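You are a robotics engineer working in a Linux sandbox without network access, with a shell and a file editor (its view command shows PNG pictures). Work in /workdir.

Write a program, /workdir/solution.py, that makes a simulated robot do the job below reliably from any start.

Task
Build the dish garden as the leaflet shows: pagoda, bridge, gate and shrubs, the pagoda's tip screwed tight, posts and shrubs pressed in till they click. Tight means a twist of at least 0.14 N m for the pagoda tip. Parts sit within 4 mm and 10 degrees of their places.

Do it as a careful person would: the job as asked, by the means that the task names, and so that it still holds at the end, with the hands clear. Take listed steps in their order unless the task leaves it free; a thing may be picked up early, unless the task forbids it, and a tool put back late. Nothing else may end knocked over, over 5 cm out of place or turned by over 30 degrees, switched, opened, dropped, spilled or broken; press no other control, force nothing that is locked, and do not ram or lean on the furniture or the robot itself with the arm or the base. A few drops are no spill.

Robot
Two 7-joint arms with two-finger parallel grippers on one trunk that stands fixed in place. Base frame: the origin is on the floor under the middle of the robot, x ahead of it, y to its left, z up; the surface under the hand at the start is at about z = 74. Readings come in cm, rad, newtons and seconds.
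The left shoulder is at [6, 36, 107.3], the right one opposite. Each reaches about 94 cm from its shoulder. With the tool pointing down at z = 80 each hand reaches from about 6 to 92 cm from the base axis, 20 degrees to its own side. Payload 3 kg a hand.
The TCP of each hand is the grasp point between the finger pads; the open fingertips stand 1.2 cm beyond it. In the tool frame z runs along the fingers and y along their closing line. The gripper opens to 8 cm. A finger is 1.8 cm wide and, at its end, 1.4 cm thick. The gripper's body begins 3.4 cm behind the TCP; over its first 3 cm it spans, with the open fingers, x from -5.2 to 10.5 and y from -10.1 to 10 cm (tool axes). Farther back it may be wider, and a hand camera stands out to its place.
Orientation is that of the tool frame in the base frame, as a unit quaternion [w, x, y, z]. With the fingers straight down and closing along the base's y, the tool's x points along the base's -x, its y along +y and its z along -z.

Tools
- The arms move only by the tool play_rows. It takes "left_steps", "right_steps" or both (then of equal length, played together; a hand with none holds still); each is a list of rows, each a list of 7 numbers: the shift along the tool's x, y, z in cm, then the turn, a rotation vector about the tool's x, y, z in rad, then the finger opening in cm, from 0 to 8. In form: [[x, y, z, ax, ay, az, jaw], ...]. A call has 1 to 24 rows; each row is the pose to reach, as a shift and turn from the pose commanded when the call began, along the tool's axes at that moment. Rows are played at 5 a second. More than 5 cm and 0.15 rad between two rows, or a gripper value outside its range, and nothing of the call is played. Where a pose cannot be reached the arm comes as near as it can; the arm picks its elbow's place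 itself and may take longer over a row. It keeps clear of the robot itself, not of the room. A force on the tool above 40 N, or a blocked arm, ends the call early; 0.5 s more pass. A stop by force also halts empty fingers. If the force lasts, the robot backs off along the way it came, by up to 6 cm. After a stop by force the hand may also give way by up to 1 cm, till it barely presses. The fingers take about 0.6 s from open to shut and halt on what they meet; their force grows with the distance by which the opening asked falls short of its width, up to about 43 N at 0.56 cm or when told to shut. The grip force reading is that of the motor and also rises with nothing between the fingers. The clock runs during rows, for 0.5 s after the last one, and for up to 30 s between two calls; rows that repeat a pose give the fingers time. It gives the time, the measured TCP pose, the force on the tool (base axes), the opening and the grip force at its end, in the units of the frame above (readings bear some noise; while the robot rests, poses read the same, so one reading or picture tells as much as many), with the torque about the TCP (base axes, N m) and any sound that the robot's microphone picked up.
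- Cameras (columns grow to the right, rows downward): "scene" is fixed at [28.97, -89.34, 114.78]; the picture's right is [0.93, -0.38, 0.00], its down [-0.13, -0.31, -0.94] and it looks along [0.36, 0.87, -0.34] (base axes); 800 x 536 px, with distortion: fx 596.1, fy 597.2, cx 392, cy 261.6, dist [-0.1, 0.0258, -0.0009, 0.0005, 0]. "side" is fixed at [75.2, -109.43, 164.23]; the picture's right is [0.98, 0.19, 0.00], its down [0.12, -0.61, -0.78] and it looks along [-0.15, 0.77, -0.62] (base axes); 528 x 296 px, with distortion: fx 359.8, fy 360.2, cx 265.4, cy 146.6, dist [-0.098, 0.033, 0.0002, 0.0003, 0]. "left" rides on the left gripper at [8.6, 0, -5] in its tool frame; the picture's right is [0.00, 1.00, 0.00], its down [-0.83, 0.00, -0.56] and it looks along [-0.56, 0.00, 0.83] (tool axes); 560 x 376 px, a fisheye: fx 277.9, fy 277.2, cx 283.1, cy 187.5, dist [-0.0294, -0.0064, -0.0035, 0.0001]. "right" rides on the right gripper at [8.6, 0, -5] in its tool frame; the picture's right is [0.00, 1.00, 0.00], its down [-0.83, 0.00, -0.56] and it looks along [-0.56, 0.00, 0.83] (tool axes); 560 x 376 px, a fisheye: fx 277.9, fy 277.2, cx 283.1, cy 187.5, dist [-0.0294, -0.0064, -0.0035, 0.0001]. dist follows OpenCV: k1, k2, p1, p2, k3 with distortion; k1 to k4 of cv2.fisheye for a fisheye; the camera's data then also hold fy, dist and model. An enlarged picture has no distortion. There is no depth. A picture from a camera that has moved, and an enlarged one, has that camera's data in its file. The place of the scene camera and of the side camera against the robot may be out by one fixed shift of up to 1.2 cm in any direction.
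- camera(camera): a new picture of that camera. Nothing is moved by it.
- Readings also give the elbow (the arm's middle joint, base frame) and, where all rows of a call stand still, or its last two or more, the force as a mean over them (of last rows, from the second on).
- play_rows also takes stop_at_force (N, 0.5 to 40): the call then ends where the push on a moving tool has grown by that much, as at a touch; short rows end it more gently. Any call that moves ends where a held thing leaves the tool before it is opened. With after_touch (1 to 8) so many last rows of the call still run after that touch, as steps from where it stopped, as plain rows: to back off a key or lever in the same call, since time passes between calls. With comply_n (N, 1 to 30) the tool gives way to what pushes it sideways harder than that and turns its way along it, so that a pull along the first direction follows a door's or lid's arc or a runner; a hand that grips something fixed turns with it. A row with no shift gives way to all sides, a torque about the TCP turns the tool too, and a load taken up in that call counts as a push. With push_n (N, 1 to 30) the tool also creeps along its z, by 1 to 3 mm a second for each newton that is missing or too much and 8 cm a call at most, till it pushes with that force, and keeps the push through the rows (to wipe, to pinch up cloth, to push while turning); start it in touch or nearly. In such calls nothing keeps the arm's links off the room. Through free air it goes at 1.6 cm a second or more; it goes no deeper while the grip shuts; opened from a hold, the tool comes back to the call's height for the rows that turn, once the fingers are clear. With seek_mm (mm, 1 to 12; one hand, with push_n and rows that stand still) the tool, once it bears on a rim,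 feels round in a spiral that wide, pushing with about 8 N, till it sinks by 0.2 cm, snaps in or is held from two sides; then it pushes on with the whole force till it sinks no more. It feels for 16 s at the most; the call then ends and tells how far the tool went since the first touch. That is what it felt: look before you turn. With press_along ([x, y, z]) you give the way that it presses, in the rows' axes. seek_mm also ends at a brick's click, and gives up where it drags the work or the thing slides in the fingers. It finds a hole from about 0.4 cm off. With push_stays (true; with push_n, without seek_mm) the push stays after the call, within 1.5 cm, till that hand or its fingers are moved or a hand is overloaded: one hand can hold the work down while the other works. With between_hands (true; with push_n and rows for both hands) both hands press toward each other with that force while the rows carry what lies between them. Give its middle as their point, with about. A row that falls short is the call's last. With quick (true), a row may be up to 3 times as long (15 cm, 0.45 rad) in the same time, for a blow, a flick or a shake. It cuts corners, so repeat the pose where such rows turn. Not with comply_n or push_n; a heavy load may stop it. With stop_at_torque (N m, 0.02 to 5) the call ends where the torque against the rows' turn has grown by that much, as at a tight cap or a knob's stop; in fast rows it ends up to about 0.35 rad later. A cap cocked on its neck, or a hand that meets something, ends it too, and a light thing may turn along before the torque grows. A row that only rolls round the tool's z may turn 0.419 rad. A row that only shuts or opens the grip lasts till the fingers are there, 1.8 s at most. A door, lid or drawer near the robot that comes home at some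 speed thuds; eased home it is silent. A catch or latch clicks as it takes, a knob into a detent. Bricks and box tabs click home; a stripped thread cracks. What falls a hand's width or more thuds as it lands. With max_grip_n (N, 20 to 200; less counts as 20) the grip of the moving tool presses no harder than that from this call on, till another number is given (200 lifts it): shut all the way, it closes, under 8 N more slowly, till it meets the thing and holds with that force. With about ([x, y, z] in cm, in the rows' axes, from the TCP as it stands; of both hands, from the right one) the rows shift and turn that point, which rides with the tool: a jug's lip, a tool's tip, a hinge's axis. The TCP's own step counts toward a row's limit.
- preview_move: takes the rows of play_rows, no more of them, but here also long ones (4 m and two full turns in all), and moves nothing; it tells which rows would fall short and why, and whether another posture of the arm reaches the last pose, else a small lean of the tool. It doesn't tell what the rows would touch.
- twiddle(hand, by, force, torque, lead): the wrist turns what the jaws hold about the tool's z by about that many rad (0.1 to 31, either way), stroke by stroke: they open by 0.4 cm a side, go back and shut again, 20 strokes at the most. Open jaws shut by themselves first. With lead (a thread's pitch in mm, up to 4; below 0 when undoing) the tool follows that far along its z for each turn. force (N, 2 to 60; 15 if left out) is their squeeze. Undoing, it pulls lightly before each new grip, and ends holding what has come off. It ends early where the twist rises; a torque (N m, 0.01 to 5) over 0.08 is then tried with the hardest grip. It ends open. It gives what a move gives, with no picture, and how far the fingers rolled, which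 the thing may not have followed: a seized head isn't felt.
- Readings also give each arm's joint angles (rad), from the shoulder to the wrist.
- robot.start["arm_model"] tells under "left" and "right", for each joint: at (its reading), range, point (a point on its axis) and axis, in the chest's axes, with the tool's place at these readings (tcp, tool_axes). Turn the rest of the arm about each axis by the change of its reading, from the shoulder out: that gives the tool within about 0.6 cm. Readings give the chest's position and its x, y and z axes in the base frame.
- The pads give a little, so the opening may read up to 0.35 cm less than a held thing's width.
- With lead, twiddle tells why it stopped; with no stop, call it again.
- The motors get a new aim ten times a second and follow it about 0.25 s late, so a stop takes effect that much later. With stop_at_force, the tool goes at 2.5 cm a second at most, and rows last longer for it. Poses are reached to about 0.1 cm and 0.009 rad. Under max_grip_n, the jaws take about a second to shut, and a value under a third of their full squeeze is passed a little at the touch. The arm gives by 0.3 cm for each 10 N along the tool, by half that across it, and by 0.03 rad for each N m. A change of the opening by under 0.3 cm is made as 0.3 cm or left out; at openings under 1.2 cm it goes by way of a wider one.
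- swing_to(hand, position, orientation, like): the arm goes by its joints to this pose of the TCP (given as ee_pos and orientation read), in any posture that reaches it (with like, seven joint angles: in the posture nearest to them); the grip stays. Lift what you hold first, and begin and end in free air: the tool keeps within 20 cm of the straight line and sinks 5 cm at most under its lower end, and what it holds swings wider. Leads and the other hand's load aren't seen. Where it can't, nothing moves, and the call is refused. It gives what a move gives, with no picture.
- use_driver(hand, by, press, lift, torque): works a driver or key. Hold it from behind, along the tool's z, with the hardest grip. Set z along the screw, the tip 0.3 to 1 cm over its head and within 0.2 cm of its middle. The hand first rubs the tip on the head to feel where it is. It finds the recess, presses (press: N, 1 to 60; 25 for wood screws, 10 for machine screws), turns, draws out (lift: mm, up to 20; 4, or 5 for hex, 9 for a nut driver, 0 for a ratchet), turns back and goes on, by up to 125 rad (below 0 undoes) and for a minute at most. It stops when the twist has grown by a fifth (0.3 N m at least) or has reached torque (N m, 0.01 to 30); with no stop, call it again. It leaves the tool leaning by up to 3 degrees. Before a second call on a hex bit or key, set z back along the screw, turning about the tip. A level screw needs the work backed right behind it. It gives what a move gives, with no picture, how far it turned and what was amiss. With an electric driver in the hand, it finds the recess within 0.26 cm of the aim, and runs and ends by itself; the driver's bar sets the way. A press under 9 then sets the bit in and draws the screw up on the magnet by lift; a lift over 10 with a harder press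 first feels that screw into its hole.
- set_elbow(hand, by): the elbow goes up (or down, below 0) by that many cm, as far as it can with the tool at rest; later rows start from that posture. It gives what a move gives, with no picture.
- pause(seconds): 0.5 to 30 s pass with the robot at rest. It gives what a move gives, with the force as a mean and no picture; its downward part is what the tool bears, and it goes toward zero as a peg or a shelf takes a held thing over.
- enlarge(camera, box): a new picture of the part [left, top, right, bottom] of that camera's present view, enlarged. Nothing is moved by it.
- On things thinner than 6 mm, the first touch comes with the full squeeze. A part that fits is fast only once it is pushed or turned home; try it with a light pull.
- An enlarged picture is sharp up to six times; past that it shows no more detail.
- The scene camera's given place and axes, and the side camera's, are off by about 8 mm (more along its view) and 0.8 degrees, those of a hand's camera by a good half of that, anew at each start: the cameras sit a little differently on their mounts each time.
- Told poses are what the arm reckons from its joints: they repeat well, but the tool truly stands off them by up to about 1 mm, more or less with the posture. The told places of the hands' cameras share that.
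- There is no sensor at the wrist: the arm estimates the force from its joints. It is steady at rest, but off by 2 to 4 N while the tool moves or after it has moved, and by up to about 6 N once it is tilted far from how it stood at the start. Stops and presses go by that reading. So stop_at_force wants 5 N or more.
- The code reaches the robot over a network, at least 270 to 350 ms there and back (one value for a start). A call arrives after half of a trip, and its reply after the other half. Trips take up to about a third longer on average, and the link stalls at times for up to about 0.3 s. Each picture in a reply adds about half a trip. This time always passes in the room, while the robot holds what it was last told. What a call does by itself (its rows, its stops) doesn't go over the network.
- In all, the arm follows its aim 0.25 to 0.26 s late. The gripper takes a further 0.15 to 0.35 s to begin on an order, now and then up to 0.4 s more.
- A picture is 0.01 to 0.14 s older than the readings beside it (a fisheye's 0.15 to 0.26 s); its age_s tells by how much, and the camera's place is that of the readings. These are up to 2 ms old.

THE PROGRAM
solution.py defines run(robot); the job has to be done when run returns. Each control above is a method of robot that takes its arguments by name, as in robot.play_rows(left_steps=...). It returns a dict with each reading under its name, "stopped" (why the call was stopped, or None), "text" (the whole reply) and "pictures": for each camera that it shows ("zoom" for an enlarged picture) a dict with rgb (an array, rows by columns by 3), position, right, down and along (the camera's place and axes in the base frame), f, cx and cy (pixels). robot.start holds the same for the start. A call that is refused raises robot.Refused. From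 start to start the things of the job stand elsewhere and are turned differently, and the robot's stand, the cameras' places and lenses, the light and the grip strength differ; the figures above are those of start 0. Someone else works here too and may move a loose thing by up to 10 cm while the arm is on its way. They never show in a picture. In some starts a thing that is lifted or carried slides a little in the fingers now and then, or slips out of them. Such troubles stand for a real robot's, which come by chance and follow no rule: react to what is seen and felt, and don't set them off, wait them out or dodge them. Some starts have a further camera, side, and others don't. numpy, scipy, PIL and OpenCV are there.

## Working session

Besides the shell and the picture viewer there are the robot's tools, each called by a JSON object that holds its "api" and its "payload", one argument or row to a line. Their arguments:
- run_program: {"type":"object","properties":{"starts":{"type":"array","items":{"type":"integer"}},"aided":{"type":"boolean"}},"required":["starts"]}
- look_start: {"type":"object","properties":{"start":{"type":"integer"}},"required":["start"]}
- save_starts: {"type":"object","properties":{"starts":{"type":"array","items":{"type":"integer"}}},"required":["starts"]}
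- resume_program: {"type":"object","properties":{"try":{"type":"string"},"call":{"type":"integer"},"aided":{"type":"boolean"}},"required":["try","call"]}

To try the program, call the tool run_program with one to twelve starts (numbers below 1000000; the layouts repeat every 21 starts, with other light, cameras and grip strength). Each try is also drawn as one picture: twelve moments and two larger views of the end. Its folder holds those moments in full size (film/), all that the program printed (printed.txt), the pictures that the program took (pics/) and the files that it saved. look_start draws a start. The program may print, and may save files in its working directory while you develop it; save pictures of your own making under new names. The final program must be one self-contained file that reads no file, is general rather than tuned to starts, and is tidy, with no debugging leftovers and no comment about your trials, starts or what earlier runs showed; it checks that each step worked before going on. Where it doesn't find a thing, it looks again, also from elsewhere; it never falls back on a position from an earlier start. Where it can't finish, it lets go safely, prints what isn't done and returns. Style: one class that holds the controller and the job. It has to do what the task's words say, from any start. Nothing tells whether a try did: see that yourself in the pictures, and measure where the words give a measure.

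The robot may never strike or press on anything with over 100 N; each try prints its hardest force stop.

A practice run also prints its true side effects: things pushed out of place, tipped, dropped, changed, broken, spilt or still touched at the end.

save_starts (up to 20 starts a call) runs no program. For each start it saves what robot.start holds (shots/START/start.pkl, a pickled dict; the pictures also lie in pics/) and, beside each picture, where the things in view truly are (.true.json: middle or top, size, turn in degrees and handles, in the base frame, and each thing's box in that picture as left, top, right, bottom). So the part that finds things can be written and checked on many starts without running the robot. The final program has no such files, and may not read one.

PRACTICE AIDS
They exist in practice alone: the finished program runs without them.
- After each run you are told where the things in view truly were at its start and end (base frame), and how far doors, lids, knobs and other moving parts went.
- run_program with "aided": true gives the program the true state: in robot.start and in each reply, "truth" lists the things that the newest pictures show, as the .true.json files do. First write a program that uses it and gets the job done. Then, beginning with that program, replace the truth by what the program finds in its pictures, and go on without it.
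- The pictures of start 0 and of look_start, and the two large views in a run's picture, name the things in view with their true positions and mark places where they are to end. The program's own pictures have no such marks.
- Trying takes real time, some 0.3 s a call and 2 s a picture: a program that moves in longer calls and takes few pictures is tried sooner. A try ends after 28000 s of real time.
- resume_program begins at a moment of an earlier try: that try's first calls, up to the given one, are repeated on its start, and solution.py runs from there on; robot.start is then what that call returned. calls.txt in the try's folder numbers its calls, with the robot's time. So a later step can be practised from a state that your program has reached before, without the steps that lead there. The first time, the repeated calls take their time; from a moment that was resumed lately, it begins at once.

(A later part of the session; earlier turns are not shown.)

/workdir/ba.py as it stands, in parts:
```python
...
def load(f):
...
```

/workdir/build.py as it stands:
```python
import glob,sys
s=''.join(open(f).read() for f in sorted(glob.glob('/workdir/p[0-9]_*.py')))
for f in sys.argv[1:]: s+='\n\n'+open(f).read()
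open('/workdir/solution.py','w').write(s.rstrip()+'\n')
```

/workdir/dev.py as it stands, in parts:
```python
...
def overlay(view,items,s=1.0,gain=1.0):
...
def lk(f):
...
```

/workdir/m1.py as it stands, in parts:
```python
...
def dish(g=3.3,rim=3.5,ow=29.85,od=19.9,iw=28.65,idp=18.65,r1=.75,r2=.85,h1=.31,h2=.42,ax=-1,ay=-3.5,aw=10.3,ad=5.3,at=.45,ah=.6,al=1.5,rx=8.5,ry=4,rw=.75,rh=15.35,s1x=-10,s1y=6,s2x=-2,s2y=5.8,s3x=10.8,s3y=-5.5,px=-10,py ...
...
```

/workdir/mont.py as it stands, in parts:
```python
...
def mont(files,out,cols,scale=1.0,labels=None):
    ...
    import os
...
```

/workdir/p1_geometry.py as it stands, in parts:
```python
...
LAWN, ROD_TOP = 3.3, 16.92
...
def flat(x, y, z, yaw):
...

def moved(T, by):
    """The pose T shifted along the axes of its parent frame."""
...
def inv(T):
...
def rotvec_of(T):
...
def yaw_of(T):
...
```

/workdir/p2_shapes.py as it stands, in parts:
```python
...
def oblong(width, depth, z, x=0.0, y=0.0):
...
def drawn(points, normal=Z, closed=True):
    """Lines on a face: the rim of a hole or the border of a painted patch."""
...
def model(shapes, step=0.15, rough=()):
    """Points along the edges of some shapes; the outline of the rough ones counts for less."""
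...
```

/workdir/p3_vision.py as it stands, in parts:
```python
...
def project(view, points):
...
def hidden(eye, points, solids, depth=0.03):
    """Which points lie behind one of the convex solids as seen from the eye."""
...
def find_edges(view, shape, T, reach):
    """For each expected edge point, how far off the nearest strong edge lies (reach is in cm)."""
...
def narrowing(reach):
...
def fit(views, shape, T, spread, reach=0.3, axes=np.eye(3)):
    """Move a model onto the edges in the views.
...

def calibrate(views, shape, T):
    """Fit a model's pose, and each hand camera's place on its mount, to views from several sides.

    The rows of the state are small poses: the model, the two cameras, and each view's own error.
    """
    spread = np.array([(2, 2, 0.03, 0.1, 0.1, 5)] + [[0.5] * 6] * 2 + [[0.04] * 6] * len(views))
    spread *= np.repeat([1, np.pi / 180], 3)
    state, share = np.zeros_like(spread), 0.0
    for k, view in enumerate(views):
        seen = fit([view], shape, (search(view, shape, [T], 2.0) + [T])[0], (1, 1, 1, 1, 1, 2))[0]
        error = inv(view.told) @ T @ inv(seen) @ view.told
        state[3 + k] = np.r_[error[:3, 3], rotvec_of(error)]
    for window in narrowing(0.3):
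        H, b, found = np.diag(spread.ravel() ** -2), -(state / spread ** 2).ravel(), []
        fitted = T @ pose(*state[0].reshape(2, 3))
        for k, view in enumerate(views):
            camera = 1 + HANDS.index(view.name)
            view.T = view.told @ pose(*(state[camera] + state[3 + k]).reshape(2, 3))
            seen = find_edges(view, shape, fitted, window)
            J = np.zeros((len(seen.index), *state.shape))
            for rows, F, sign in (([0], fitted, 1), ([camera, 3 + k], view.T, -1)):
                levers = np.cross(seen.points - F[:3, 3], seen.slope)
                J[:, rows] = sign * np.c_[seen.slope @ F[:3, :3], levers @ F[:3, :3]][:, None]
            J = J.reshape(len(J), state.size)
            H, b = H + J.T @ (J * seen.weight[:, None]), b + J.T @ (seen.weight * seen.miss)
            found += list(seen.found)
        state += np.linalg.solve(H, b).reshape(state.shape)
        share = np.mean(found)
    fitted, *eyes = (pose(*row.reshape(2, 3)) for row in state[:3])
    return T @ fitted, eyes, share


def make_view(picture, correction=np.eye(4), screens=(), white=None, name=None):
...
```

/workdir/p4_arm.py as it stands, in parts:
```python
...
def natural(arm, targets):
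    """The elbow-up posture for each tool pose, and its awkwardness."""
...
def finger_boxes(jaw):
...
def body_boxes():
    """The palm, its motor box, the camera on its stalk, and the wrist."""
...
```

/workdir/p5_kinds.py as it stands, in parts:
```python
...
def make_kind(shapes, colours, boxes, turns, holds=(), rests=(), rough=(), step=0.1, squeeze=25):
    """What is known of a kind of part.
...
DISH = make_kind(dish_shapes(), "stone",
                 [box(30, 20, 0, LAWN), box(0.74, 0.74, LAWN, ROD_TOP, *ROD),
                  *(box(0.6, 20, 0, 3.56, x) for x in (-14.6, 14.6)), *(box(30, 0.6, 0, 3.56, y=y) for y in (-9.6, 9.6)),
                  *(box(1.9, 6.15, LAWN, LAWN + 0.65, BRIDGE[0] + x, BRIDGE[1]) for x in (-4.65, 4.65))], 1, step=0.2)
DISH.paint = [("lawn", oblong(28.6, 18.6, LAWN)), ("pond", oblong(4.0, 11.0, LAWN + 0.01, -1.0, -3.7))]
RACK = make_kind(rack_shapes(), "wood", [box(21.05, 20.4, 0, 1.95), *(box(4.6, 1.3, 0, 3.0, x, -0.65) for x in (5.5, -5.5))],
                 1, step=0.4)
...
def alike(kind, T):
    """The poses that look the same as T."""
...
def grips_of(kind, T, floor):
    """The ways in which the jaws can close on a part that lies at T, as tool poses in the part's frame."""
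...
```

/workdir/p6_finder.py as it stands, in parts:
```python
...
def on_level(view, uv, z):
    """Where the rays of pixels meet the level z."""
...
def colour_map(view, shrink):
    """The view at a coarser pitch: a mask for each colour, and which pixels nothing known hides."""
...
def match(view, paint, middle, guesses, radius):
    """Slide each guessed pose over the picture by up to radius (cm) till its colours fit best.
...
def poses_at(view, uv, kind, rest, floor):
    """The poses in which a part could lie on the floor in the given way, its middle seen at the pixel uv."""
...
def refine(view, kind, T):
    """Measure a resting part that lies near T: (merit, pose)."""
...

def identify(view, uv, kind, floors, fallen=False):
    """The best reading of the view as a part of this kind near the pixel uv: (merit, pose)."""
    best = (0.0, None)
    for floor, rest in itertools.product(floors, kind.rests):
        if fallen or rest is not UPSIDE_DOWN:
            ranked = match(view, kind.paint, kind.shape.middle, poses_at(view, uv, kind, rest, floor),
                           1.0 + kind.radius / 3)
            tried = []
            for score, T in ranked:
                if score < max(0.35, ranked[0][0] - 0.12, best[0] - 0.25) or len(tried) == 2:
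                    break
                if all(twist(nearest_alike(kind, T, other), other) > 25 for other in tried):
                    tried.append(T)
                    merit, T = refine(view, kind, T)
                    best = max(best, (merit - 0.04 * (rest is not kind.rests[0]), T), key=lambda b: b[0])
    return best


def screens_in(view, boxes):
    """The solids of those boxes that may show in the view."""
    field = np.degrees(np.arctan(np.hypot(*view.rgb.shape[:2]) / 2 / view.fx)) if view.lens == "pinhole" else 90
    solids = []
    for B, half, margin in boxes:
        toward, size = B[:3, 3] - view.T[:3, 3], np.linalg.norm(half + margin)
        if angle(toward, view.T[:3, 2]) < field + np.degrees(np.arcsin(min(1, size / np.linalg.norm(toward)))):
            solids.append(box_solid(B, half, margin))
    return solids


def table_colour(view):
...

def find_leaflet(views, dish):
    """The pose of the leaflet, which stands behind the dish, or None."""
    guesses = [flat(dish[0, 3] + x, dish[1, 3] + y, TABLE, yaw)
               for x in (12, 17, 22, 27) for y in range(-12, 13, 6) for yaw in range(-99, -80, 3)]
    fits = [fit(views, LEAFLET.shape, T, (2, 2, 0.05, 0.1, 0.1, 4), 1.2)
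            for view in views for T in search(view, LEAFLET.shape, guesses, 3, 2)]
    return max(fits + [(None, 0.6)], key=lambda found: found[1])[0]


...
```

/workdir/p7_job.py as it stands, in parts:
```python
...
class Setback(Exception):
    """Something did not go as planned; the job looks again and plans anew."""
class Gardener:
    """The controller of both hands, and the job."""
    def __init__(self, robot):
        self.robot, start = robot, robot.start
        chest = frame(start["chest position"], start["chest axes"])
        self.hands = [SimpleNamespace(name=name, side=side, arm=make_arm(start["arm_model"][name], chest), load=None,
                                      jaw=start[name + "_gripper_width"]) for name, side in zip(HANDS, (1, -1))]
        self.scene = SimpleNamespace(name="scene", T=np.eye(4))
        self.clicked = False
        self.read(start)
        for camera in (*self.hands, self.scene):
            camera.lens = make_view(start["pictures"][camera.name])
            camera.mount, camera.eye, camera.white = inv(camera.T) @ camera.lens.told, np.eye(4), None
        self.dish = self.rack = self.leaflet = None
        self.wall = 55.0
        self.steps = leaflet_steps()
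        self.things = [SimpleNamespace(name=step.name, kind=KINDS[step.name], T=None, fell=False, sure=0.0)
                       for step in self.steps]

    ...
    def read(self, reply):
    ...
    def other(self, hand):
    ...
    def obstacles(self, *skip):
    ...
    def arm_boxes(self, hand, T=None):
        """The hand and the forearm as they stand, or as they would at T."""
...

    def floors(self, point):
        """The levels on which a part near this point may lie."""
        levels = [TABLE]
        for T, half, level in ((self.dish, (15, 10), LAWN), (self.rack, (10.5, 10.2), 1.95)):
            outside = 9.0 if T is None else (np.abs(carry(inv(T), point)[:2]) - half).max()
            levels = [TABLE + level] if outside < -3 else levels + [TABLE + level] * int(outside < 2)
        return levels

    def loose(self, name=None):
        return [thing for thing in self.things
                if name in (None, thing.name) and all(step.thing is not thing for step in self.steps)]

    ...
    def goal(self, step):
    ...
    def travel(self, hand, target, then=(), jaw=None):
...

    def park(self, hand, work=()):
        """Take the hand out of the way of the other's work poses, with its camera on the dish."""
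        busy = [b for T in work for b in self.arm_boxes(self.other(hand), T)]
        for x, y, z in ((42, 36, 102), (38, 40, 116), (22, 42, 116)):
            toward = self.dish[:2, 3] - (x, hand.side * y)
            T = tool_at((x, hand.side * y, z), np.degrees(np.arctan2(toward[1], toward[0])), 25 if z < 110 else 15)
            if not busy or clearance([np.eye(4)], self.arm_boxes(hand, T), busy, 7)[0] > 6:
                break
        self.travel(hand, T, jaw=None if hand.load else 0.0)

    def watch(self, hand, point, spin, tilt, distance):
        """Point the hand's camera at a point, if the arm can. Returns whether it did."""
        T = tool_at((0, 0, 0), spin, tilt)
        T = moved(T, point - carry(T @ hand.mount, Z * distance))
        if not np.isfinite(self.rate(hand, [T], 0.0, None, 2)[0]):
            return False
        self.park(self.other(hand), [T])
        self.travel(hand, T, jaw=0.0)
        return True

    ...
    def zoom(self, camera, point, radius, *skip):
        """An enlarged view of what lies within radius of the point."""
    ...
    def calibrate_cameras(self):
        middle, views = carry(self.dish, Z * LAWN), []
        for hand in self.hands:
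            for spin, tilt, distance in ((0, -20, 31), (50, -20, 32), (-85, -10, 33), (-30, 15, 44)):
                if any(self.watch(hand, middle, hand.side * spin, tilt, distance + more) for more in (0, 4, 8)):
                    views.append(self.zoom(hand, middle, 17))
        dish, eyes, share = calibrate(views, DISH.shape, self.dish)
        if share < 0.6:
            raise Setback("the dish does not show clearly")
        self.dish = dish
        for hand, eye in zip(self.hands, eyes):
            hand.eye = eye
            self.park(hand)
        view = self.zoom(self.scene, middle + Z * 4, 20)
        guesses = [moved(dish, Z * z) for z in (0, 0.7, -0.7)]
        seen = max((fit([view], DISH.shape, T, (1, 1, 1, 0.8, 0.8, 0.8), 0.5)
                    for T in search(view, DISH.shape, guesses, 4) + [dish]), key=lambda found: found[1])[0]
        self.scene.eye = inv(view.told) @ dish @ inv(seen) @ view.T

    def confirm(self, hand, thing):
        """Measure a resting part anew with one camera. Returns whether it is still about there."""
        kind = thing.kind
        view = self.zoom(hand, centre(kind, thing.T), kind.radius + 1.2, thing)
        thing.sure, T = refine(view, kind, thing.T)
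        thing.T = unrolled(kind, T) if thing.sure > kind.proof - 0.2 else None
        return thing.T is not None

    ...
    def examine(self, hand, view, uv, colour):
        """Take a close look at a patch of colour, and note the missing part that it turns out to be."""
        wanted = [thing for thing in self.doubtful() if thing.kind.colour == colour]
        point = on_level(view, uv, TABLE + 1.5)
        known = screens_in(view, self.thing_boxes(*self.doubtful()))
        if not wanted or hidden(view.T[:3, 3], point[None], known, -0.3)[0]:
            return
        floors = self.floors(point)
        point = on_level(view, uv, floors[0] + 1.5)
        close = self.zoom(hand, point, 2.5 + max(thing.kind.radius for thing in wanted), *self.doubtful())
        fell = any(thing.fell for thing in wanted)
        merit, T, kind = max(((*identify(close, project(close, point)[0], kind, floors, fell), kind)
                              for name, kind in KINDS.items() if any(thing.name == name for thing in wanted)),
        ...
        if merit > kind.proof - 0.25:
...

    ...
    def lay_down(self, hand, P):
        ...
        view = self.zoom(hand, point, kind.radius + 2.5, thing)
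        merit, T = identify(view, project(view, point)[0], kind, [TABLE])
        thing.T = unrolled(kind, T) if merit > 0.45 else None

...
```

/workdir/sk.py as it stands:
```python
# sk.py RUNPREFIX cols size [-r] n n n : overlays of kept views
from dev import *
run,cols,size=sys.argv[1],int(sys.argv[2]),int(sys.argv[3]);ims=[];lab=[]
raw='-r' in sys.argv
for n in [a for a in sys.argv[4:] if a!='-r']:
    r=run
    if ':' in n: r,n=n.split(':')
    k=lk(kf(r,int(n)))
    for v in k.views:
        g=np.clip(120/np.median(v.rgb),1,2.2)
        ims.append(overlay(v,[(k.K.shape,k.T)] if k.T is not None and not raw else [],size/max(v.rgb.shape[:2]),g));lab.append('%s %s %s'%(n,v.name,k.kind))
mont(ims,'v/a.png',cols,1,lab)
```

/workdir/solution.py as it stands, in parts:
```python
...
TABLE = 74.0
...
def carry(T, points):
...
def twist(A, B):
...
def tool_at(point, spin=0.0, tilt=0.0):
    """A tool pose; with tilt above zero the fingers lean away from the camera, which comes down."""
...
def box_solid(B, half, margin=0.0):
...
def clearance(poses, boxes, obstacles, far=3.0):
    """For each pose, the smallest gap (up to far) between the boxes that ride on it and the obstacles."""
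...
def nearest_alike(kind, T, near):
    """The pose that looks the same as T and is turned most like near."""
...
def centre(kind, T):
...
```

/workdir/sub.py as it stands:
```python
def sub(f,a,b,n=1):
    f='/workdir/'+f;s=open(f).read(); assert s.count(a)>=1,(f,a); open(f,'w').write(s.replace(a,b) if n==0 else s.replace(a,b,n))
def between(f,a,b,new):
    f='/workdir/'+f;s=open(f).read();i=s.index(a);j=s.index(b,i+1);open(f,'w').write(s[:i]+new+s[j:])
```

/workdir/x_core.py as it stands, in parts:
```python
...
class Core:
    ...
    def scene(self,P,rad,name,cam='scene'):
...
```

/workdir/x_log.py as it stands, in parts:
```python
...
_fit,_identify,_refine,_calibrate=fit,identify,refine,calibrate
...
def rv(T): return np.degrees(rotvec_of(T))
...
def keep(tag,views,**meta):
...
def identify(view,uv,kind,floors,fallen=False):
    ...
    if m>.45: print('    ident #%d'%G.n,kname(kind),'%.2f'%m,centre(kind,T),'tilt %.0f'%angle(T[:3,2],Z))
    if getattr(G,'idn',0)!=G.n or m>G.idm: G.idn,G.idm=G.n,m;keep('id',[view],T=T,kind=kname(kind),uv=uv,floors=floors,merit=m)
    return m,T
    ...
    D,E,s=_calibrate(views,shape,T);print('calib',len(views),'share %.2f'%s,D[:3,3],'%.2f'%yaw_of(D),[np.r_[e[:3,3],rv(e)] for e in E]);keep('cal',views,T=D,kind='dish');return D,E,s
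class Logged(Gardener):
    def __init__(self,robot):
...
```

```bash
cd /workdir && python3 - <<'E'
from sub import *
between('p3_vision.py','def calibrate(views, shape, T):','    for window in narrowing(0.3):','''def calibrate(views, sightings, shape, T):
    """Fit a model's pose, and each hand camera's place on its mount, to views from several sides.

    sightings are the poses at which the single views show the model. The rows of the state are
    small poses: the model, the two cameras, and each view's own error.
    """
    spread = np.array([(2, 2, 0.03, 0.1, 0.1, 5)] + [[0.5] * 6] * 2 + [[0.04] * 6] * len(views))
    spread *= np.repeat([1, np.pi / 180], 3)
    state, share = np.zeros_like(spread), 0.0
    for k, (view, seen) in enumerate(zip(views, sightings)):
        error = inv(view.told) @ T @ inv(seen) @ view.T
        state[3 + k] = np.r_[error[:3, 3], rotvec_of(error)]
''')
sub('p3_vision.py','    for window in narrowing(0.3):\n        H, b, found = np.diag(spread','    for window in narrowing(0.2):\n        H, b, found = np.diag(spread')
sub('p5_kinds.py','RACK = make_kind(','LAWN_BORDER = model([drawn(oblong(28.5, 18.5, LAWN + 0.15))], 0.4)\nRACK = make_kind(')
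sub('p6_finder.py','def find_leaflet(','''def sight_dish(view, T):
    """The dish's pose as one view shows it, and the share of its edges that were found.

    The lawn's border is fitted first, since the double edge of the rim can mislead.
    """
    masks = colour_map(view, 1).masks
    green = cv2.GaussianBlur(200 * (masks["lawn"] | masks["pond"]).astype(np.float32), (0, 0), 1.5)
    green = SimpleNamespace(**{**vars(view), "smooth": green[..., None]})
    T = (match(view, DISH.paint, Z * LAWN, [T], 4) + [(0, T)])[0][1]
    guesses = [fit([green], LAWN_BORDER, T, (1, 1, 1, 0.6, 0.6, 1.5), 0.8)[0], T]
    return max((fit([view], DISH.shape, guess, (0.5,) * 6, reach) for guess in guesses for reach in (0.2, 0.5)),
               key=lambda found: found[1])


def find_leaflet(''')
E
cat > t5.py <<'E'
from dev import *
import time,json
from PIL import Image
def pic(f):
    d=json.load(open(f));d['rgb']=np.array(Image.open(f[:-4]+'png').convert('RGB'));return d
ims=[];lab=[]
for f in sorted(glob.glob('runs/031*/k*_cal.pk')):
    k=lk(f);T=k.T@flat(.5,-.4,0,1)
    for v in k.views: v.T=v.told
    t0=time.time();S=[sight_dish(v,T) for v in k.views];t1=time.time()
    D,E,s=calibrate(k.views,[a for a,b in S],DISH.shape,T)
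    print(f,np.array([b for a,b in S]),'%.1fs'%(t1-t0),'share %.3f'%s,D[:3,3],yaw_of(D),[np.r_[e[:3,3],np.degrees(rotvec_of(e))].round(2) for e in E])
    d=os.path.dirname(f)
    sc=make_view(pic(d+'/pics/000_scene.json'));w=table_colour(sc)
    z=[g for g in sorted(glob.glob(d+'/pics/*zoom.json')) if np.linalg.norm(json.load(open(g))['position']-sc.T[:3,3])<.1][0]
    v=make_view(pic(z),white=w);P,s=sight_dish(v,D);e=inv(v.told)@D@inv(P)@v.T;print('   scene %.2f'%s,e[:3,3],np.degrees(rotvec_of(e)),w)
    ims.append(overlay(v,[(DISH.shape,P)],520/max(v.rgb.shape[:2]),np.clip(120/np.median(v.rgb),1,2.2)));lab.append('%.2f'%s)
mont(ims,'v/a.png',3,1,lab)
E
python3 t5.py
```

```text
runs/031_start1/k0026_cal.pk [0.998 0.987 0.989 0.998 0.987 0.992 0.994] 5.0s share 0.991 [68.964 -2.768 73.978] -89.3744279416731 [array([-0.04,  0.19, -0.33,  0.54, -0.3 ,  0.24]), array([-0.13,  0.09,  0.14,  0.09,  0.37,  0.05])]
   scene 0.78 [ 0.73   1.015 -3.589] [-0.408  0.499  0.339] [112.163 105.824 100.008]
runs/031_start2/k0024_cal.pk [0.973 0.982 0.991 0.985 0.986 0.989] 4.0s share 0.988 [70.971  2.106 73.98 ] -89.94106482379674 [array([ 0.17, -0.27, -1.44, -0.09,  0.28, -0.43]), array([ 0.32, -0.13,  0.24, -0.16,  0.12,  0.28])]
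   scene 0.65 [-0.954 -0.012  1.103] [ 0.426 -0.22  -0.817] [142.165 135.999 122.804]
runs/031_start3/k0028_cal.pk [0.984 0.97  0.963 0.987 0.977 0.98  0.991 0.982] 5.4s share 0.980 [60.095  0.913 73.982] 177.52323213720456 [array([ 0.07,  0.06, -0.16,  0.01, -0.05, -0.15]), array([ 0.35,  0.17,  1.27, -0.2 ,  0.26,  0.21])]
   scene 0.95 [-0.185  0.666 -3.284] [-0.5   -0.255  0.241] [113.296 117.002 112.68 ]
runs/031_start4/k0026_cal.pk [0.976 0.975 0.983 0.983 0.983 0.99  0.944] 4.8s share 0.984 [68.521  3.589 73.971] -82.92346776411662 [array([ 0.24,  0.59,  0.01,  0.22, -0.42,  0.09]), array([ 0.08, -0.02, -0.06,  0.23, -0.17, -0.21])]
   scene 0.80 [-0.629 -0.084  0.224] [0.034 0.132 0.087] [127.472 118.05  102.472]
runs/031_start5/k0024_cal.pk [0.993 0.988 0.998 0.982 0.99  0.994] 4.1s share 0.988 [71.577 -9.922 74.005] -88.10957490550578 [array([-0.45, -0.05,  0.47, -0.36, -0.01, -0.57]), array([-0.04,  0.04,  0.51, -0.17, -0.24,  0.1 ])]
   scene 0.98 [ 1.158 -0.286  0.998] [0.596 0.115 0.649] [120.513 123.558 125.889]
runs/031_start6/k0024_cal.pk [1.    0.987 0.981 0.984 0.997 0.923] 4.1s share 0.986 [70.917 -1.175 73.996] -88.57686409586346 [array([ 0.22,  0.14,  0.7 , -0.3 ,  0.25,  0.23]), array([ 0.14,  0.13,  0.33,  0.21, -0.33, -0.31])]
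   scene 0.93 [ 1.659  0.408 -1.468] [-0.01  -0.281  0.481] [124.198 123.125 111.228]
```

View /workdir/v/a.png

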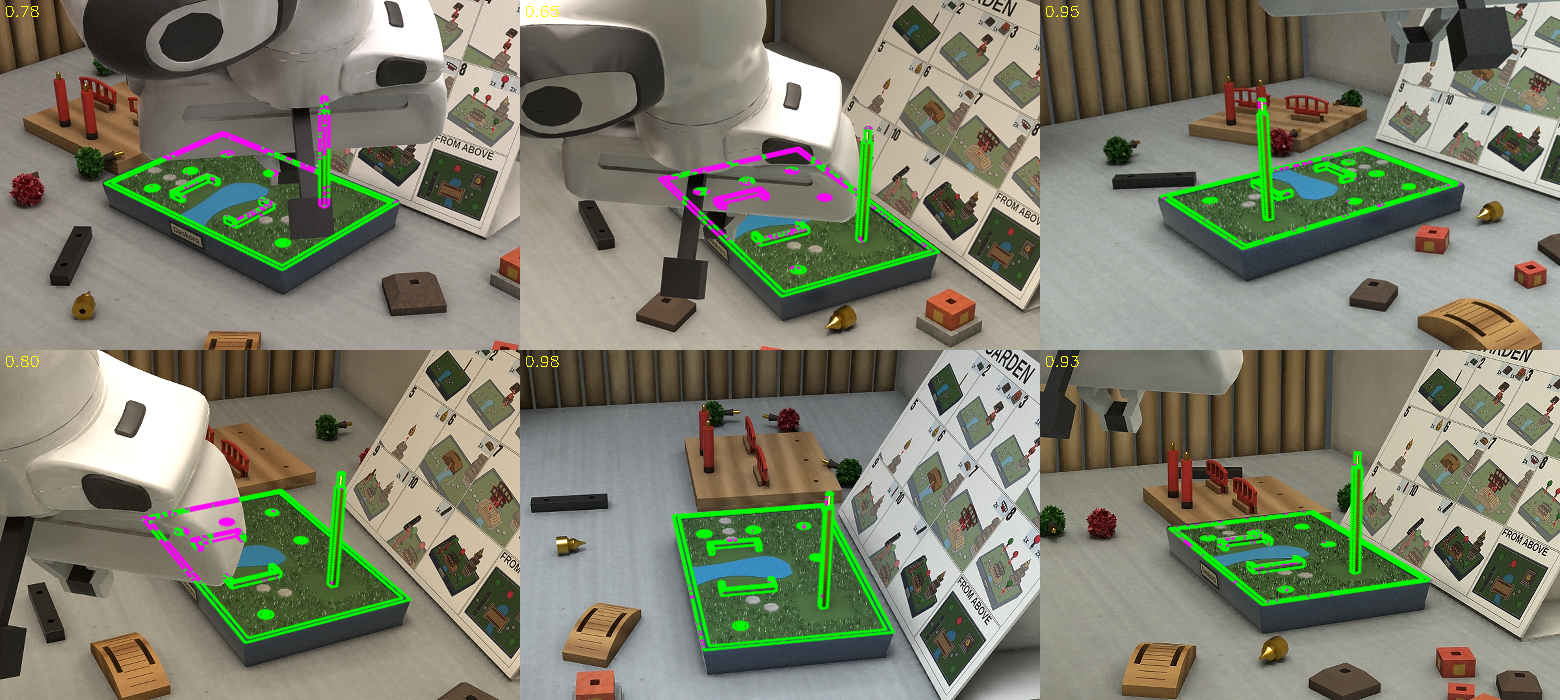

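```bash
cd /workdir && grep -h "ident.*lintel" runs/031_start*/printed.txt | head -40; for s in 1 2 3 4 5 6; do echo $s $(grep -c ident runs/031_start$s/printed.txt); done; grep "ident" runs/031_start5/printed.txt
```

```text
    ident #39 lintel 0.57 [63.2 13.  78.3] tilt 90
    ident #40 lintel 0.85 [48.98  4.9  74.7 ] tilt 0
    ident #44 lintel 0.95 [51.96 15.63 74.7 ] tilt 0
    ident #41 lintel 0.65 [60.34 11.43 75.  ] tilt 90
    ident #42 lintel 0.99 [51.47 24.59 74.7 ] tilt 0
    ident #40 lintel 0.59 [63.74 18.72 75.  ] tilt 90
    ident #41 lintel 0.97 [42.73  3.48 74.7 ] tilt 0
    ident #37 lintel 0.81 [65.86  6.02 78.3 ] tilt 90
    ident #37 lintel 0.56 [66.19 14.1  75.  ] tilt 90
    ident #38 lintel 1.00 [78.37 47.62 74.7 ] tilt 0
1 16
2 21
3 16
4 15
5 13
6 13
    ident #34 red shrub 0.74 [81.03 38.96 75.89] tilt 90
    ident #35 green shrub 0.93 [71.91 42.9  75.89] tilt 90
    ident #36 deck 1.00 [ 51.83 -16.67  75.2 ] tilt 0
    ident #37 lintel 0.81 [65.86  6.02 78.3 ] tilt 90
    ident #39 large roof 0.49 [49.39 15.86 76.9 ] tilt 90
    ident #45 tip 0.86 [48.08  3.08 75.08] tilt 90
    ident #48 plinth 0.99 [ 51.22 -28.92  75.7 ] tilt 0
    ident #49 small storey 0.98 [ 49.13 -44.11  74.8 ] tilt 0
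    ident #52 medium roof 0.95 [ 72.18 -37.97  74.95] tilt 0
    ident #53 small roof 0.97 [ 69.94 -51.44  74.85] tilt 0
    ident #57 green shrub 0.78 [86.18 18.21 76.12] tilt 101
    ident #64 large storey 1.00 [ 91.06 -40.23  74.9 ] tilt 0
    ident #65 large roof 0.95 [ 79.51 -59.28  75.05] tilt 0
```

```bash
cd /workdir && python3 sk.py 031_start5 3 500 37 39 031_start1:39 031_start3:41 031_start4:40 031_start6:37
```

```text
(no output)
```

View /workdir/v/a.png

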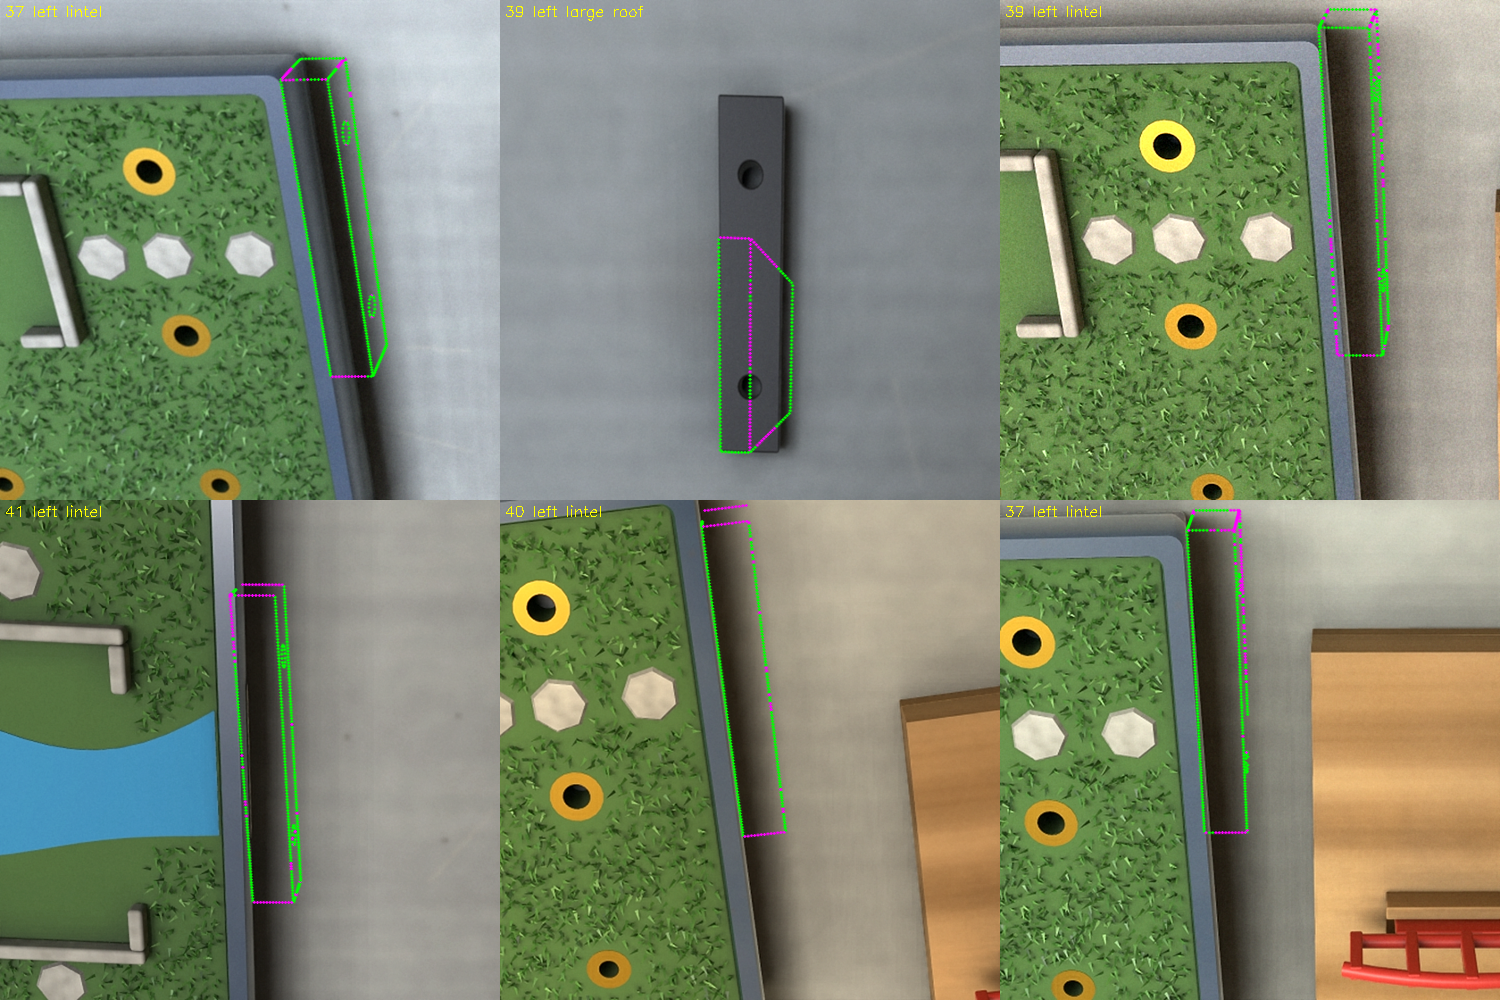

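```bash
cd /workdir && python3 - <<'E'
from sub import *
between('p6_finder.py','def identify(','def screens_in(','''def identify(view, uv, kind, floors, fallen=False):
    """The best reading of the view as a part of this kind near the pixel uv: (merit, pose).

    floors(point, doubt) gives the levels on which something within doubt of a point may lie.
    """
    best = (0.0, None)
    rests = kind.rests if fallen else kind.rests[:1 + kind.round]
    for floor, rest in itertools.product(floors(on_level(view, uv, TABLE + 2), 2.5), rests):
        ranked = match(view, kind.paint, kind.shape.middle, poses_at(view, uv, kind, rest, floor), 1 + kind.radius / 3)
        tried = []
        for score, T in ranked:
            if score < max(0.35, ranked[0][0] - 0.12, best[0] - 0.25) or len(tried) == 2:
                break
            if all(twist(nearest_alike(kind, T, other), other) > 25 for other in tried):
                tried.append(T)
                merit, T = refine(view, kind, T)
                if floor in floors(centre(kind, T), 0.0):
                    best = max(best, (merit - 0.04 * (rest is not rests[0]), T), key=lambda b: b[0])
    return best


''')
between('p7_job.py','    def floors(self','    def loose(','''    def floors(self, point, doubt):
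        """The levels on which something within doubt of a point may lie."""
        levels = [TABLE]
        for T, half, level in ((self.dish, (15, 10), LAWN), (self.rack, (10.5, 10.2), 1.95)):
            outside = 9.0 if T is None else (np.abs(carry(inv(T), point)[:2]) - half).max()
            levels = [TABLE + level] if outside < -doubt else levels + [TABLE + level] * int(outside < doubt)
        return levels

''')
sub('p7_job.py','''        floors = self.floors(point)
        point = on_level(view, uv, floors[0] + 1.5)
''','''        point = on_level(view, uv, self.floors(point, 0.0)[0] + 1.5)
''')
sub('p7_job.py','kind, floors, fell), kind)','kind, self.floors, fell), kind)')
sub('p7_job.py','identify(view, project(view, point)[0], kind, [TABLE])','identify(view, project(view, point)[0], kind, self.floors, True)')
between('p7_job.py','        dish, eyes, share = calibrate(','    def confirm(','''        sightings = [sight_dish(view, self.dish) for view in views]
        clear = [(view, T) for view, (T, share) in zip(views, sightings) if share > 0.85]
        if any(sum(view.name == hand.name for view, _ in clear) < 2 for hand in self.hands):
            raise Setback("the dish does not show clearly")
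        self.dish, eyes = calibrate(*zip(*clear), DISH.shape, self.dish)
        for hand, eye in zip(self.hands, eyes):
            hand.eye = eye
            self.park(hand)
        view = self.zoom(self.scene, middle + Z * 4, 20)
        self.scene.eye = inv(view.told) @ self.dish @ inv(sight_dish(view, self.dish)[0]) @ view.T

''')
sub('p7_job.py','''        self.dish = self.rack = self.leaflet = None
''','''        self.scene.white = table_colour(self.scene.lens)
        self.dish = self.rack = self.leaflet = None
''')
between('p7_job.py','    def park(','    def watch(','''    def park(self, hand, work=()):
        """Take the hand out of the way of the other's work poses and of the scene camera, its own on the dish."""
        busy = [b for T in work for b in self.arm_boxes(self.other(hand), T)]
        spots, sight = [], carry(self.dish, [(x, 0, z) for x in (-14, 0, 14) for z in (3, 10, 17)])
        for x, y, z in ((42, 36, 102), (38, 20, 102), (28, 32, 104), (38, 40, 116), (22, 42, 116)):
            toward = self.dish[:2, 3] - (x, hand.side * y)
            T = tool_at((x, hand.side * y, z), np.degrees(np.arctan2(toward[1], toward[0])), 25 if z < 110 else 15)
            boxes = self.arm_boxes(hand, T)
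            room = clearance([np.eye(4)], boxes, busy, 6)[0] if busy else 6
            covered = hidden(self.scene.lens.told[:3, 3], sight, [box_solid(*b) for b in boxes]).mean()
            spots.append((0.1 * len(spots) + 2 * covered - room, T))
        self.travel(hand, min(spots, key=lambda spot: spot[0])[1], jaw=None if hand.load else 0.0)

''')
sub('p3_vision.py','''    state, share = np.zeros_like(spread), 0.0
''','''    state = np.zeros_like(spread)
''')
sub('p3_vision.py','H, b, found = np.diag(spread.ravel() ** -2), -(state / spread ** 2).ravel(), []','H, b = np.diag(spread.ravel() ** -2), -(state / spread ** 2).ravel()')
sub('p3_vision.py','            found += list(seen.found)\n','')
sub('p3_vision.py','        share = np.mean(found)\n','')
sub('p3_vision.py','return T @ fitted, eyes, share','return T @ fitted, eyes')
sub('p3_vision.py','[[0.5] * 6] * 2','[(0.5, 0.5, 0.9, 0.5, 0.5, 0.5)] * 2')
between('x_log.py','def calibrate(','class Logged','''def calibrate(views,S,shape,T):
    D,E=_calibrate(views,S,shape,T);s=np.mean(np.concatenate([find_edges(v,shape,D,.04).found for v in views]));print('calib',len(views),'share %.2f'%s,D[:3,3],'%.2f'%yaw_of(D),[np.r_[e[:3,3],rv(e)] for e in E]);keep('cal',views,T=D,kind='dish');return D,E
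''')
sub('x_log.py',",uv=uv,floors=floors,merit=m",",uv=uv,merit=m")
sub('x_log.py','G=None\n','''G=None
_out=print;_log=open('log.txt','w')
def print(*a):
    _out(*a,file=_log);_log.flush()
    if str(a[0]).startswith(('Trying','Not done','The dish','END','Trace')): _out(*a)
''')
E
python3 build.py x_log.py && python3 -c "import ast;ast.parse(open('solution.py').read())"
```

```text
(no output)
```

{"api": "run_program", "payload": {
  "starts": [0,1,4],
  "aided": true
}}

```text
start 0: the program ran to its end; ended at 515 s after 229 calls; force stops 0; side effects: none; picture: runs/032_start0/film.png
truly, at the start (base frame, cm): garden dish middle [68.6, -2.3, 82.4], turned -91.0 degrees; pagoda plinth middle [64.4, -32.6, 75.7], turned 146.0 degrees; large roof middle [90.1, -35.1, 75.0], turned 176.0 degrees; large storey middle [75.7, -33.7, 74.9], turned -83.0 degrees; medium roof middle [45.0, -28.3, 74.9], turned -12.0 degrees; small storey middle [40.7, -6.8, 74.8], turned -167.0 degrees; small roof middle [69.0, -45.3, 74.8], turned -165.0 degrees; bridge railing middle [67.4, 39.1, 78.0], turned -97.0 degrees; bridge railing middle [66.0, 28.2, 78.0], turned -97.0 degrees; bridge deck middle [47.7, -20.8, 75.2], turned 177.0 degrees; gate lintel middle [49.7, -0.1, 74.7], turned 164.0 degrees; pagoda tip middle [72.2, -23.3, 75.1], turned 1.0 degrees; gate post middle [60.3, 38.5, 79.2], turned 83.0 degrees; gate post middle [59.5, 32.5, 79.2], turned 83.0 degrees; green shrub middle [90.1, 25.0, 75.9], turned 106.0 degrees; red shrub middle [56.6, 41.1, 76.3], turned -148.0 degrees
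truly, at the end (base frame, cm): garden dish middle [68.6, -2.3, 82.4], turned -91.0 degrees; pagoda plinth middle [62.1, -33.0, 75.7], turned -30.0 degrees; large roof middle [90.1, -35.1, 75.0], turned 176.0 degrees; large storey middle [75.7, -33.7, 74.9], turned -83.0 degrees; medium roof middle [45.0, -28.3, 74.9], turned -12.0 degrees; small storey middle [40.7, -6.8, 74.8], turned -167.0 degrees; small roof middle [69.0, -45.3, 74.8], turned -165.0 degrees; bridge railing middle [67.4, 39.1, 78.0], turned -97.0 degrees; bridge railing middle [66.0, 28.2, 78.0], turned -97.0 degrees; bridge deck middle [47.7, -20.8, 75.2], turned 177.0 degrees; gate lintel middle [49.7, -0.1, 74.7], turned 164.0 degrees; pagoda tip middle [72.2, -23.3, 75.1], turned 1.0 degrees; gate post middle [60.3, 38.5, 79.2], turned 83.0 degrees; gate post middle [59.5, 32.5, 79.2], turned 83.0 degrees; green shrub middle [90.1, 25.0, 75.9], turned 106.0 degrees; red shrub middle [56.6, 41.1, 76.3], turned -148.0 degrees
Not done: plinth, large roof, large storey, medium roof, small storey, small roof, tip, deck, railing, railing, red shrub, green shrub, green shrub, post, post, lintel
END t 514.4 calls 229 real 449

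start 1: the program ran to its end; ended at 516 s after 226 calls; force stops 0; side effects: garden plinth is still touched; picture: runs/032_start1/film.png
truly, at the start (base frame, cm): garden dish middle [69.0, -2.8, 82.4], turned -89.0 degrees; pagoda plinth middle [78.0, -35.0, 75.7], turned -6.0 degrees; large roof middle [68.3, -28.0, 75.0], turned 139.0 degrees; large storey middle [77.9, -43.6, 74.9], turned 61.0 degrees; medium roof middle [60.0, -53.1, 74.9], turned -151.0 degrees; small storey middle [65.4, -41.1, 74.8], turned 113.0 degrees; small roof middle [82.7, -54.6, 74.8], turned 101.0 degrees; bridge railing middle [74.5, 33.0, 78.0], turned -90.0 degrees; bridge railing middle [74.5, 22.0, 78.0], turned -90.0 degrees; bridge deck middle [47.0, -22.8, 75.2], turned -139.0 degrees; gate lintel middle [49.0, 4.8, 74.7], turned -50.0 degrees; pagoda tip middle [44.2, -4.3, 75.1], turned 42.0 degrees; gate post middle [67.5, 31.5, 79.2], turned 90.0 degrees; gate post middle [67.5, 25.5, 79.2], turned 90.0 degrees; green shrub middle [86.3, 45.5, 75.9], turned -161.0 degrees; red shrub middle [54.3, 20.5, 75.9], turned -49.0 degrees
truly, at the end (base frame, cm): garden dish middle [69.0, -2.8, 82.4], turned -89.0 degrees; pagoda plinth middle [38.0, -39.5, 114.3], turned 50.0 degrees; large roof middle [68.3, -28.0, 75.0], turned 139.0 degrees; large storey middle [77.9, -43.6, 74.9], turned 61.0 degrees; medium roof middle [60.0, -53.1, 74.9], turned -151.0 degrees; small storey middle [65.4, -41.1, 74.8], turned 113.0 degrees; small roof middle [82.7, -54.6, 74.8], turned 101.0 degrees; bridge railing middle [74.5, 33.0, 78.0], turned -90.0 degrees; bridge railing middle [74.5, 22.0, 78.0], turned -90.0 degrees; bridge deck middle [47.0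, -22.8, 75.2], turned -139.0 degrees; gate lintel middle [49.0, 4.8, 74.7], turned -50.0 degrees; pagoda tip middle [44.2, -4.3, 75.1], turned 42.0 degrees; gate post middle [67.5, 31.5, 79.2], turned 90.0 degrees; gate post middle [67.5, 25.5, 79.2], turned 90.0 degrees; green shrub middle [86.3, 45.5, 75.9], turned -161.0 degrees; red shrub middle [54.3, 20.5, 75.9], turned -49.0 degrees
Trying again: the right hand did not get to its place.
Trying again: the plinth slipped out of the fingers.
Trying again: the plinth slipped out of the fingers.
Not done: plinth, large roof, large storey, medium roof, small storey, small roof, tip, deck, railing, railing, red shrub, green shrub, green shrub, post, post, lintel
END t 515.9 calls 226 real 461

start 4: the program ran to its end; ended at 466 s after 220 calls; force stops 0; side effects: none; picture: runs/032_start4/film.png
truly, at the start (base frame, cm): garden dish middle [68.5, 3.6, 82.4], turned -83.0 degrees; pagoda plinth middle [52.6, -37.5, 75.7], turned -32.0 degrees; large roof middle [78.6, -25.3, 75.0], turned 115.0 degrees; large storey middle [51.8, -23.1, 74.9], turned -42.0 degrees; medium roof middle [67.8, -29.5, 74.9], turned -96.0 degrees; small storey middle [57.6, -20.9, 74.8], turned 0.0 degrees; small roof middle [72.3, -37.7, 74.8], turned 148.0 degrees; bridge railing middle [71.9, 41.1, 78.0], turned -81.0 degrees; bridge railing middle [73.5, 30.2, 78.0], turned -81.0 degrees; bridge deck middle [49.3, -9.1, 75.2], turned -83.0 degrees; gate lintel middle [42.7, 3.5, 74.7], turned 3.0 degrees; pagoda tip middle [91.0, -26.9, 75.1], turned -90.0 degrees; gate post middle [65.2, 38.6, 79.2], turned 99.0 degrees; gate post middle [66.1, 32.6, 79.2], turned 99.0 degrees; green shrub middle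 [48.5, 23.2, 75.9], turned 165.0 degrees; red shrub middle [94.3, 29.2, 75.9], turned -16.0 degrees
truly, at the end (base frame, cm): garden dish middle [68.5, 3.6, 82.4], turned -83.0 degrees; pagoda plinth middle [38.1, -17.9, 75.7], turned 30.0 degrees; large roof middle [78.6, -25.3, 75.0], turned 115.0 degrees; large storey middle [51.8, -23.1, 74.9], turned -42.0 degrees; medium roof middle [67.8, -29.5, 74.9], turned -96.0 degrees; small storey middle [57.6, -20.9, 74.8], turned 0.0 degrees; small roof middle [72.3, -37.7, 74.8], turned 148.0 degrees; bridge railing middle [71.9, 41.1, 78.0], turned -81.0 degrees; bridge railing middle [73.5, 30.2, 78.0], turned -81.0 degrees; bridge deck middle [49.3, -9.1, 75.2], turned -83.0 degrees; gate lintel middle [42.7, 3.5, 74.7], turned 3.0 degrees; pagoda tip middle [91.0, -26.9, 75.1], turned -90.0 degrees; gate post middle [65.2, 38.6, 79.2], turned 99.0 degrees; gate post middle [66.1, 32.6, 79.2], turned 99.0 degrees; green shrub middle [48.5, 23.2, 75.9], turned 165.0 degrees; red shrub middle [94.3, 29.2, 75.9], turned -16.0 degrees
Not done: plinth, large roof, large storey, medium roof, small storey, small roof, tip, deck, railing, railing, red shrub, green shrub, green shrub, post, post, lintel
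END t 465.9 calls 220 real 418
```

```bash
cd /workdir && grep -v "ident" runs/032_start0/log.txt | cut -c1-200 | head -40
```

```text
calib 7 share 0.99 [68.51 -2.38 73.99] -91.17 [array([-0.36,  0.03, -0.31, -0.28, -0.09,  0.02]), array([ 0.14, -0.06, -0.68, -0.11,  0.06, -0.02])]
survey t 70.9 dish [ 68.51  -2.38 -91.17] rack [ 67.15  33.39 -97.42] leaflet [ 82.71  -3.21 -94.7 ] wall 64.5 scene [0.23 0.11 1.85] [ 0.39 -0.1  -0.04]
    confirm #30 railing 0.77 d [ 0.04  0.1  -0.  ] 0.2
    confirm #31 railing 0.78 d [ 0.    0.07 -0.  ] 0.1
    confirm #32 post 0.68 d [0.1  0.06 0.  ] 12.3
    confirm #33 post 0.66 d [0.08 0.08 0.  ] 5.8
  find_parts #64 []
== #64 t126 plinth plan 22.02 right w3.6 -0/-146 rest 0/180 [ 62.  -33.   77.3] 1.0s
    confirm #67 plinth 0.98 d [0.03 0.03 0.  ] 0.1
    held #72 0.94 w 3.56 d(tool) [ 0.06  0.03 -0.04] [-0.04 -0.08  0.02]
   plan 22.01 right w3.6 -0/-146 rest -1/-30 [ 62.   -33.04  77.23] 0.2s
      #75 r [ 61.99 -33.04  77.26] F [-0.1  0.8  2.1] w 3.56 | the force on the tool changed by as much as was  | 
== #78 t165 plinth plan 22.05 right w3.6 -0/-30 rest -0/-0 [ 62.  -33.   77.3] 1.2s
    confirm #80 plinth 0.97 d [-0.03 -0.01  0.  ] 0.1
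    held #85 0.96 w 3.56 d(tool) [ 0.02  0.07 -0.  ] [-0.01 -0.05  0.02]
   plan 22.02 right w3.6 0/-30 rest 0/90 [ 61.93 -33.04  77.23] 0.1s
      #88 r [ 61.95 -33.02  77.24] F [1.3 1.3 1.8] w 3.56 | the force on the tool changed by as much as was  | 
== #91 t193 plinth plan 22.05 right w3.6 0/-90 rest 0/-180 [ 62.  -33.   77.3] 0.8s
    confirm #94 plinth 0.97 d [-0.02 -0.11  0.  ] 0.1
    held #99 0.93 w 3.56 d(tool) [-0.    0.05 -0.04] [ 0.   -0.09  0.01]
   plan 22.02 right w3.6 0/-89 rest -0/-90 [ 62.05 -32.99  77.3 ] 0.1s
      #101 r [ 62.05 -32.99  77.33] F [ 1.1 -1.   2.1] w 3.56 | the force on the tool changed by as much as was  | 
== #104 t222 plinth plan 22.05 right w3.6 -0/-90 rest -0/0 [ 62.  -33.   77.3] 0.9s
    confirm #106 plinth 0.96 d [0.02 0.02 0.  ] 0.1
    held #111 0.90 w 3.56 d(tool) [ 0.02  0.03 -0.04] [-0.01 -0.14  0.  ]
   plan 22.02 right w3.6 0/-90 rest -0/-60 [ 62.03 -33.01  77.27] 0.1s
      #114 r [ 62.08 -33.01  77.33] F [ 1.5 -0.2  3.5] w 3.56 | the force on the tool changed by as much as was  | 
== #117 t247 plinth plan 22.05 right w3.6 0/-60 rest -0/0 [ 62.  -33.   77.3] 1.2s
    confirm #119 plinth 0.97 d [-0.03  0.    0.  ] 0.0
    held #124 0.92 w 3.56 d(tool) [ 0.    0.03 -0.04] [-0.02 -0.19  0.05]
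   plan 22.01 right w3.6 -0/-59 rest -0/30 [ 62.01 -33.04  77.32] 0.2s
      #127 r [ 62.02 -33.02  77.37] F [0.4 0.3 2. ] w 3.56 | the force on the tool changed by as much as was  | 
== #130 t275 plinth plan 22.05 right w3.6 0/-150 rest 0/-180 [ 62.  -33.   77.3] 1.2s
    confirm #133 plinth 0.97 d [ 0.03 -0.08  0.  ] 0.0
    held #138 0.93 w 3.56 d(tool) [ 0.06  0.03 -0.04] [-0.05 -0.27  0.03]
   plan 22.01 right w3.6 -0/-149 rest -0/0 [ 62.01 -33.03  77.25] 0.2s
      #141 r [ 62.06 -33.03  77.29] F [ 1.1 -0.3  1.3] w 3.56 | the force on the tool changed by as much as was  | 
== #144 t310 plinth plan 22.05 right w3.6 0/-180 rest 0/180 [ 62.  -33.   77.3] 0.9s
    confirm #147 plinth 0.97 d [ 0.05 -0.04  0.  ] 0.2
    held #152 0.96 w 3.56 d(tool) [ 0.04  0.   -0.02] [-0.03 -0.33  0.02]
```

```bash
cd /workdir && cat > off.py <<'E'
from dev import *
import time
def start_of(n): return pickle.load(open('/workdir/shots/%d/start.pkl'%n,'rb'))
def load(f,n=0):
    d=pickle.load(open(f,'rb'));g=Gardener(SimpleNamespace(start=start_of(n)))
    g.dish,g.rack,g.leaflet,g.wall=d['dish'],d['rack'],d['leaflet'],d['wall']
    for t,(nm,T,fell) in zip(g.things,d['things']): t.T,t.fell,t.sure=T,fell,1.
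    for s,(i,done) in zip(g.steps,d['steps']): s.thing=None if i is None else g.things[i];s.done=done
    for h,e in zip(g.hands,d['hands']):
        vars(h).update(e);h.load=None if e['load'] is None else g.things[e['load']]
    g.scene.eye=d['scene'];return g
def tl(P): return '%.0f/%.0f'%(np.degrees(np.arctan2(-P[2,0],-P[2,2])),np.degrees(np.arctan2(P[0,1],P[1,1])))
E
ls shots | tr '\n' ' '; cat > t7.py <<'E'
from off import *
g=load('runs/032_start0/s0064_adv.pk');t=g.things[0];s=g.steps[0];h=g.hands[1]
G=grips_of(t.kind,t.T,TABLE);obs=g.obstacles(t)
seen=set()
for gr in G:
    for Q in alike(t.kind,g.goal(s)):
        P=Q@gr.pose
        if (tl(P),gr.width) in seen or gr.width>4: continue
        seen.add((tl(P),gr.width))
        L=[0,3,7.5,12,15]
        Ps=[moved(P,Z*l) for l in L]
        print(tl(P),gr.width,'body',clearance(Ps,body_boxes(),obs,1.5),'fing',clearance(Ps,finger_boxes(gr.width+.7),obs,.5),'arm',natural(h.arm,[Ps[0],Ps[-1]])[1])
E
python3 t7.py
```

```text
0 1 10 11 12 13 14 15 16 17 18 19 2 20 21 22 23 24 25 26 27 28 29 3 30 31 32 33 34 35 36 37 38 39 4 5 6 7 8 9 Traceback (most recent call last):
  File "/workdir/t7.py", line 2, in <module>
    g=load('runs/032_start0/s0064_adv.pk');t=g.things[0];s=g.steps[0];h=g.hands[1]
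  File "/workdir/off.py", line 5, in load
    d=pickle.load(open(f,'rb'));g=Gardener(SimpleNamespace(start=start_of(n)))
                  ~~~~^^^^^^^^
FileNotFoundError: [Errno 2] No such file or directory: 'runs/032_start0/s0064_adv.pk'
```

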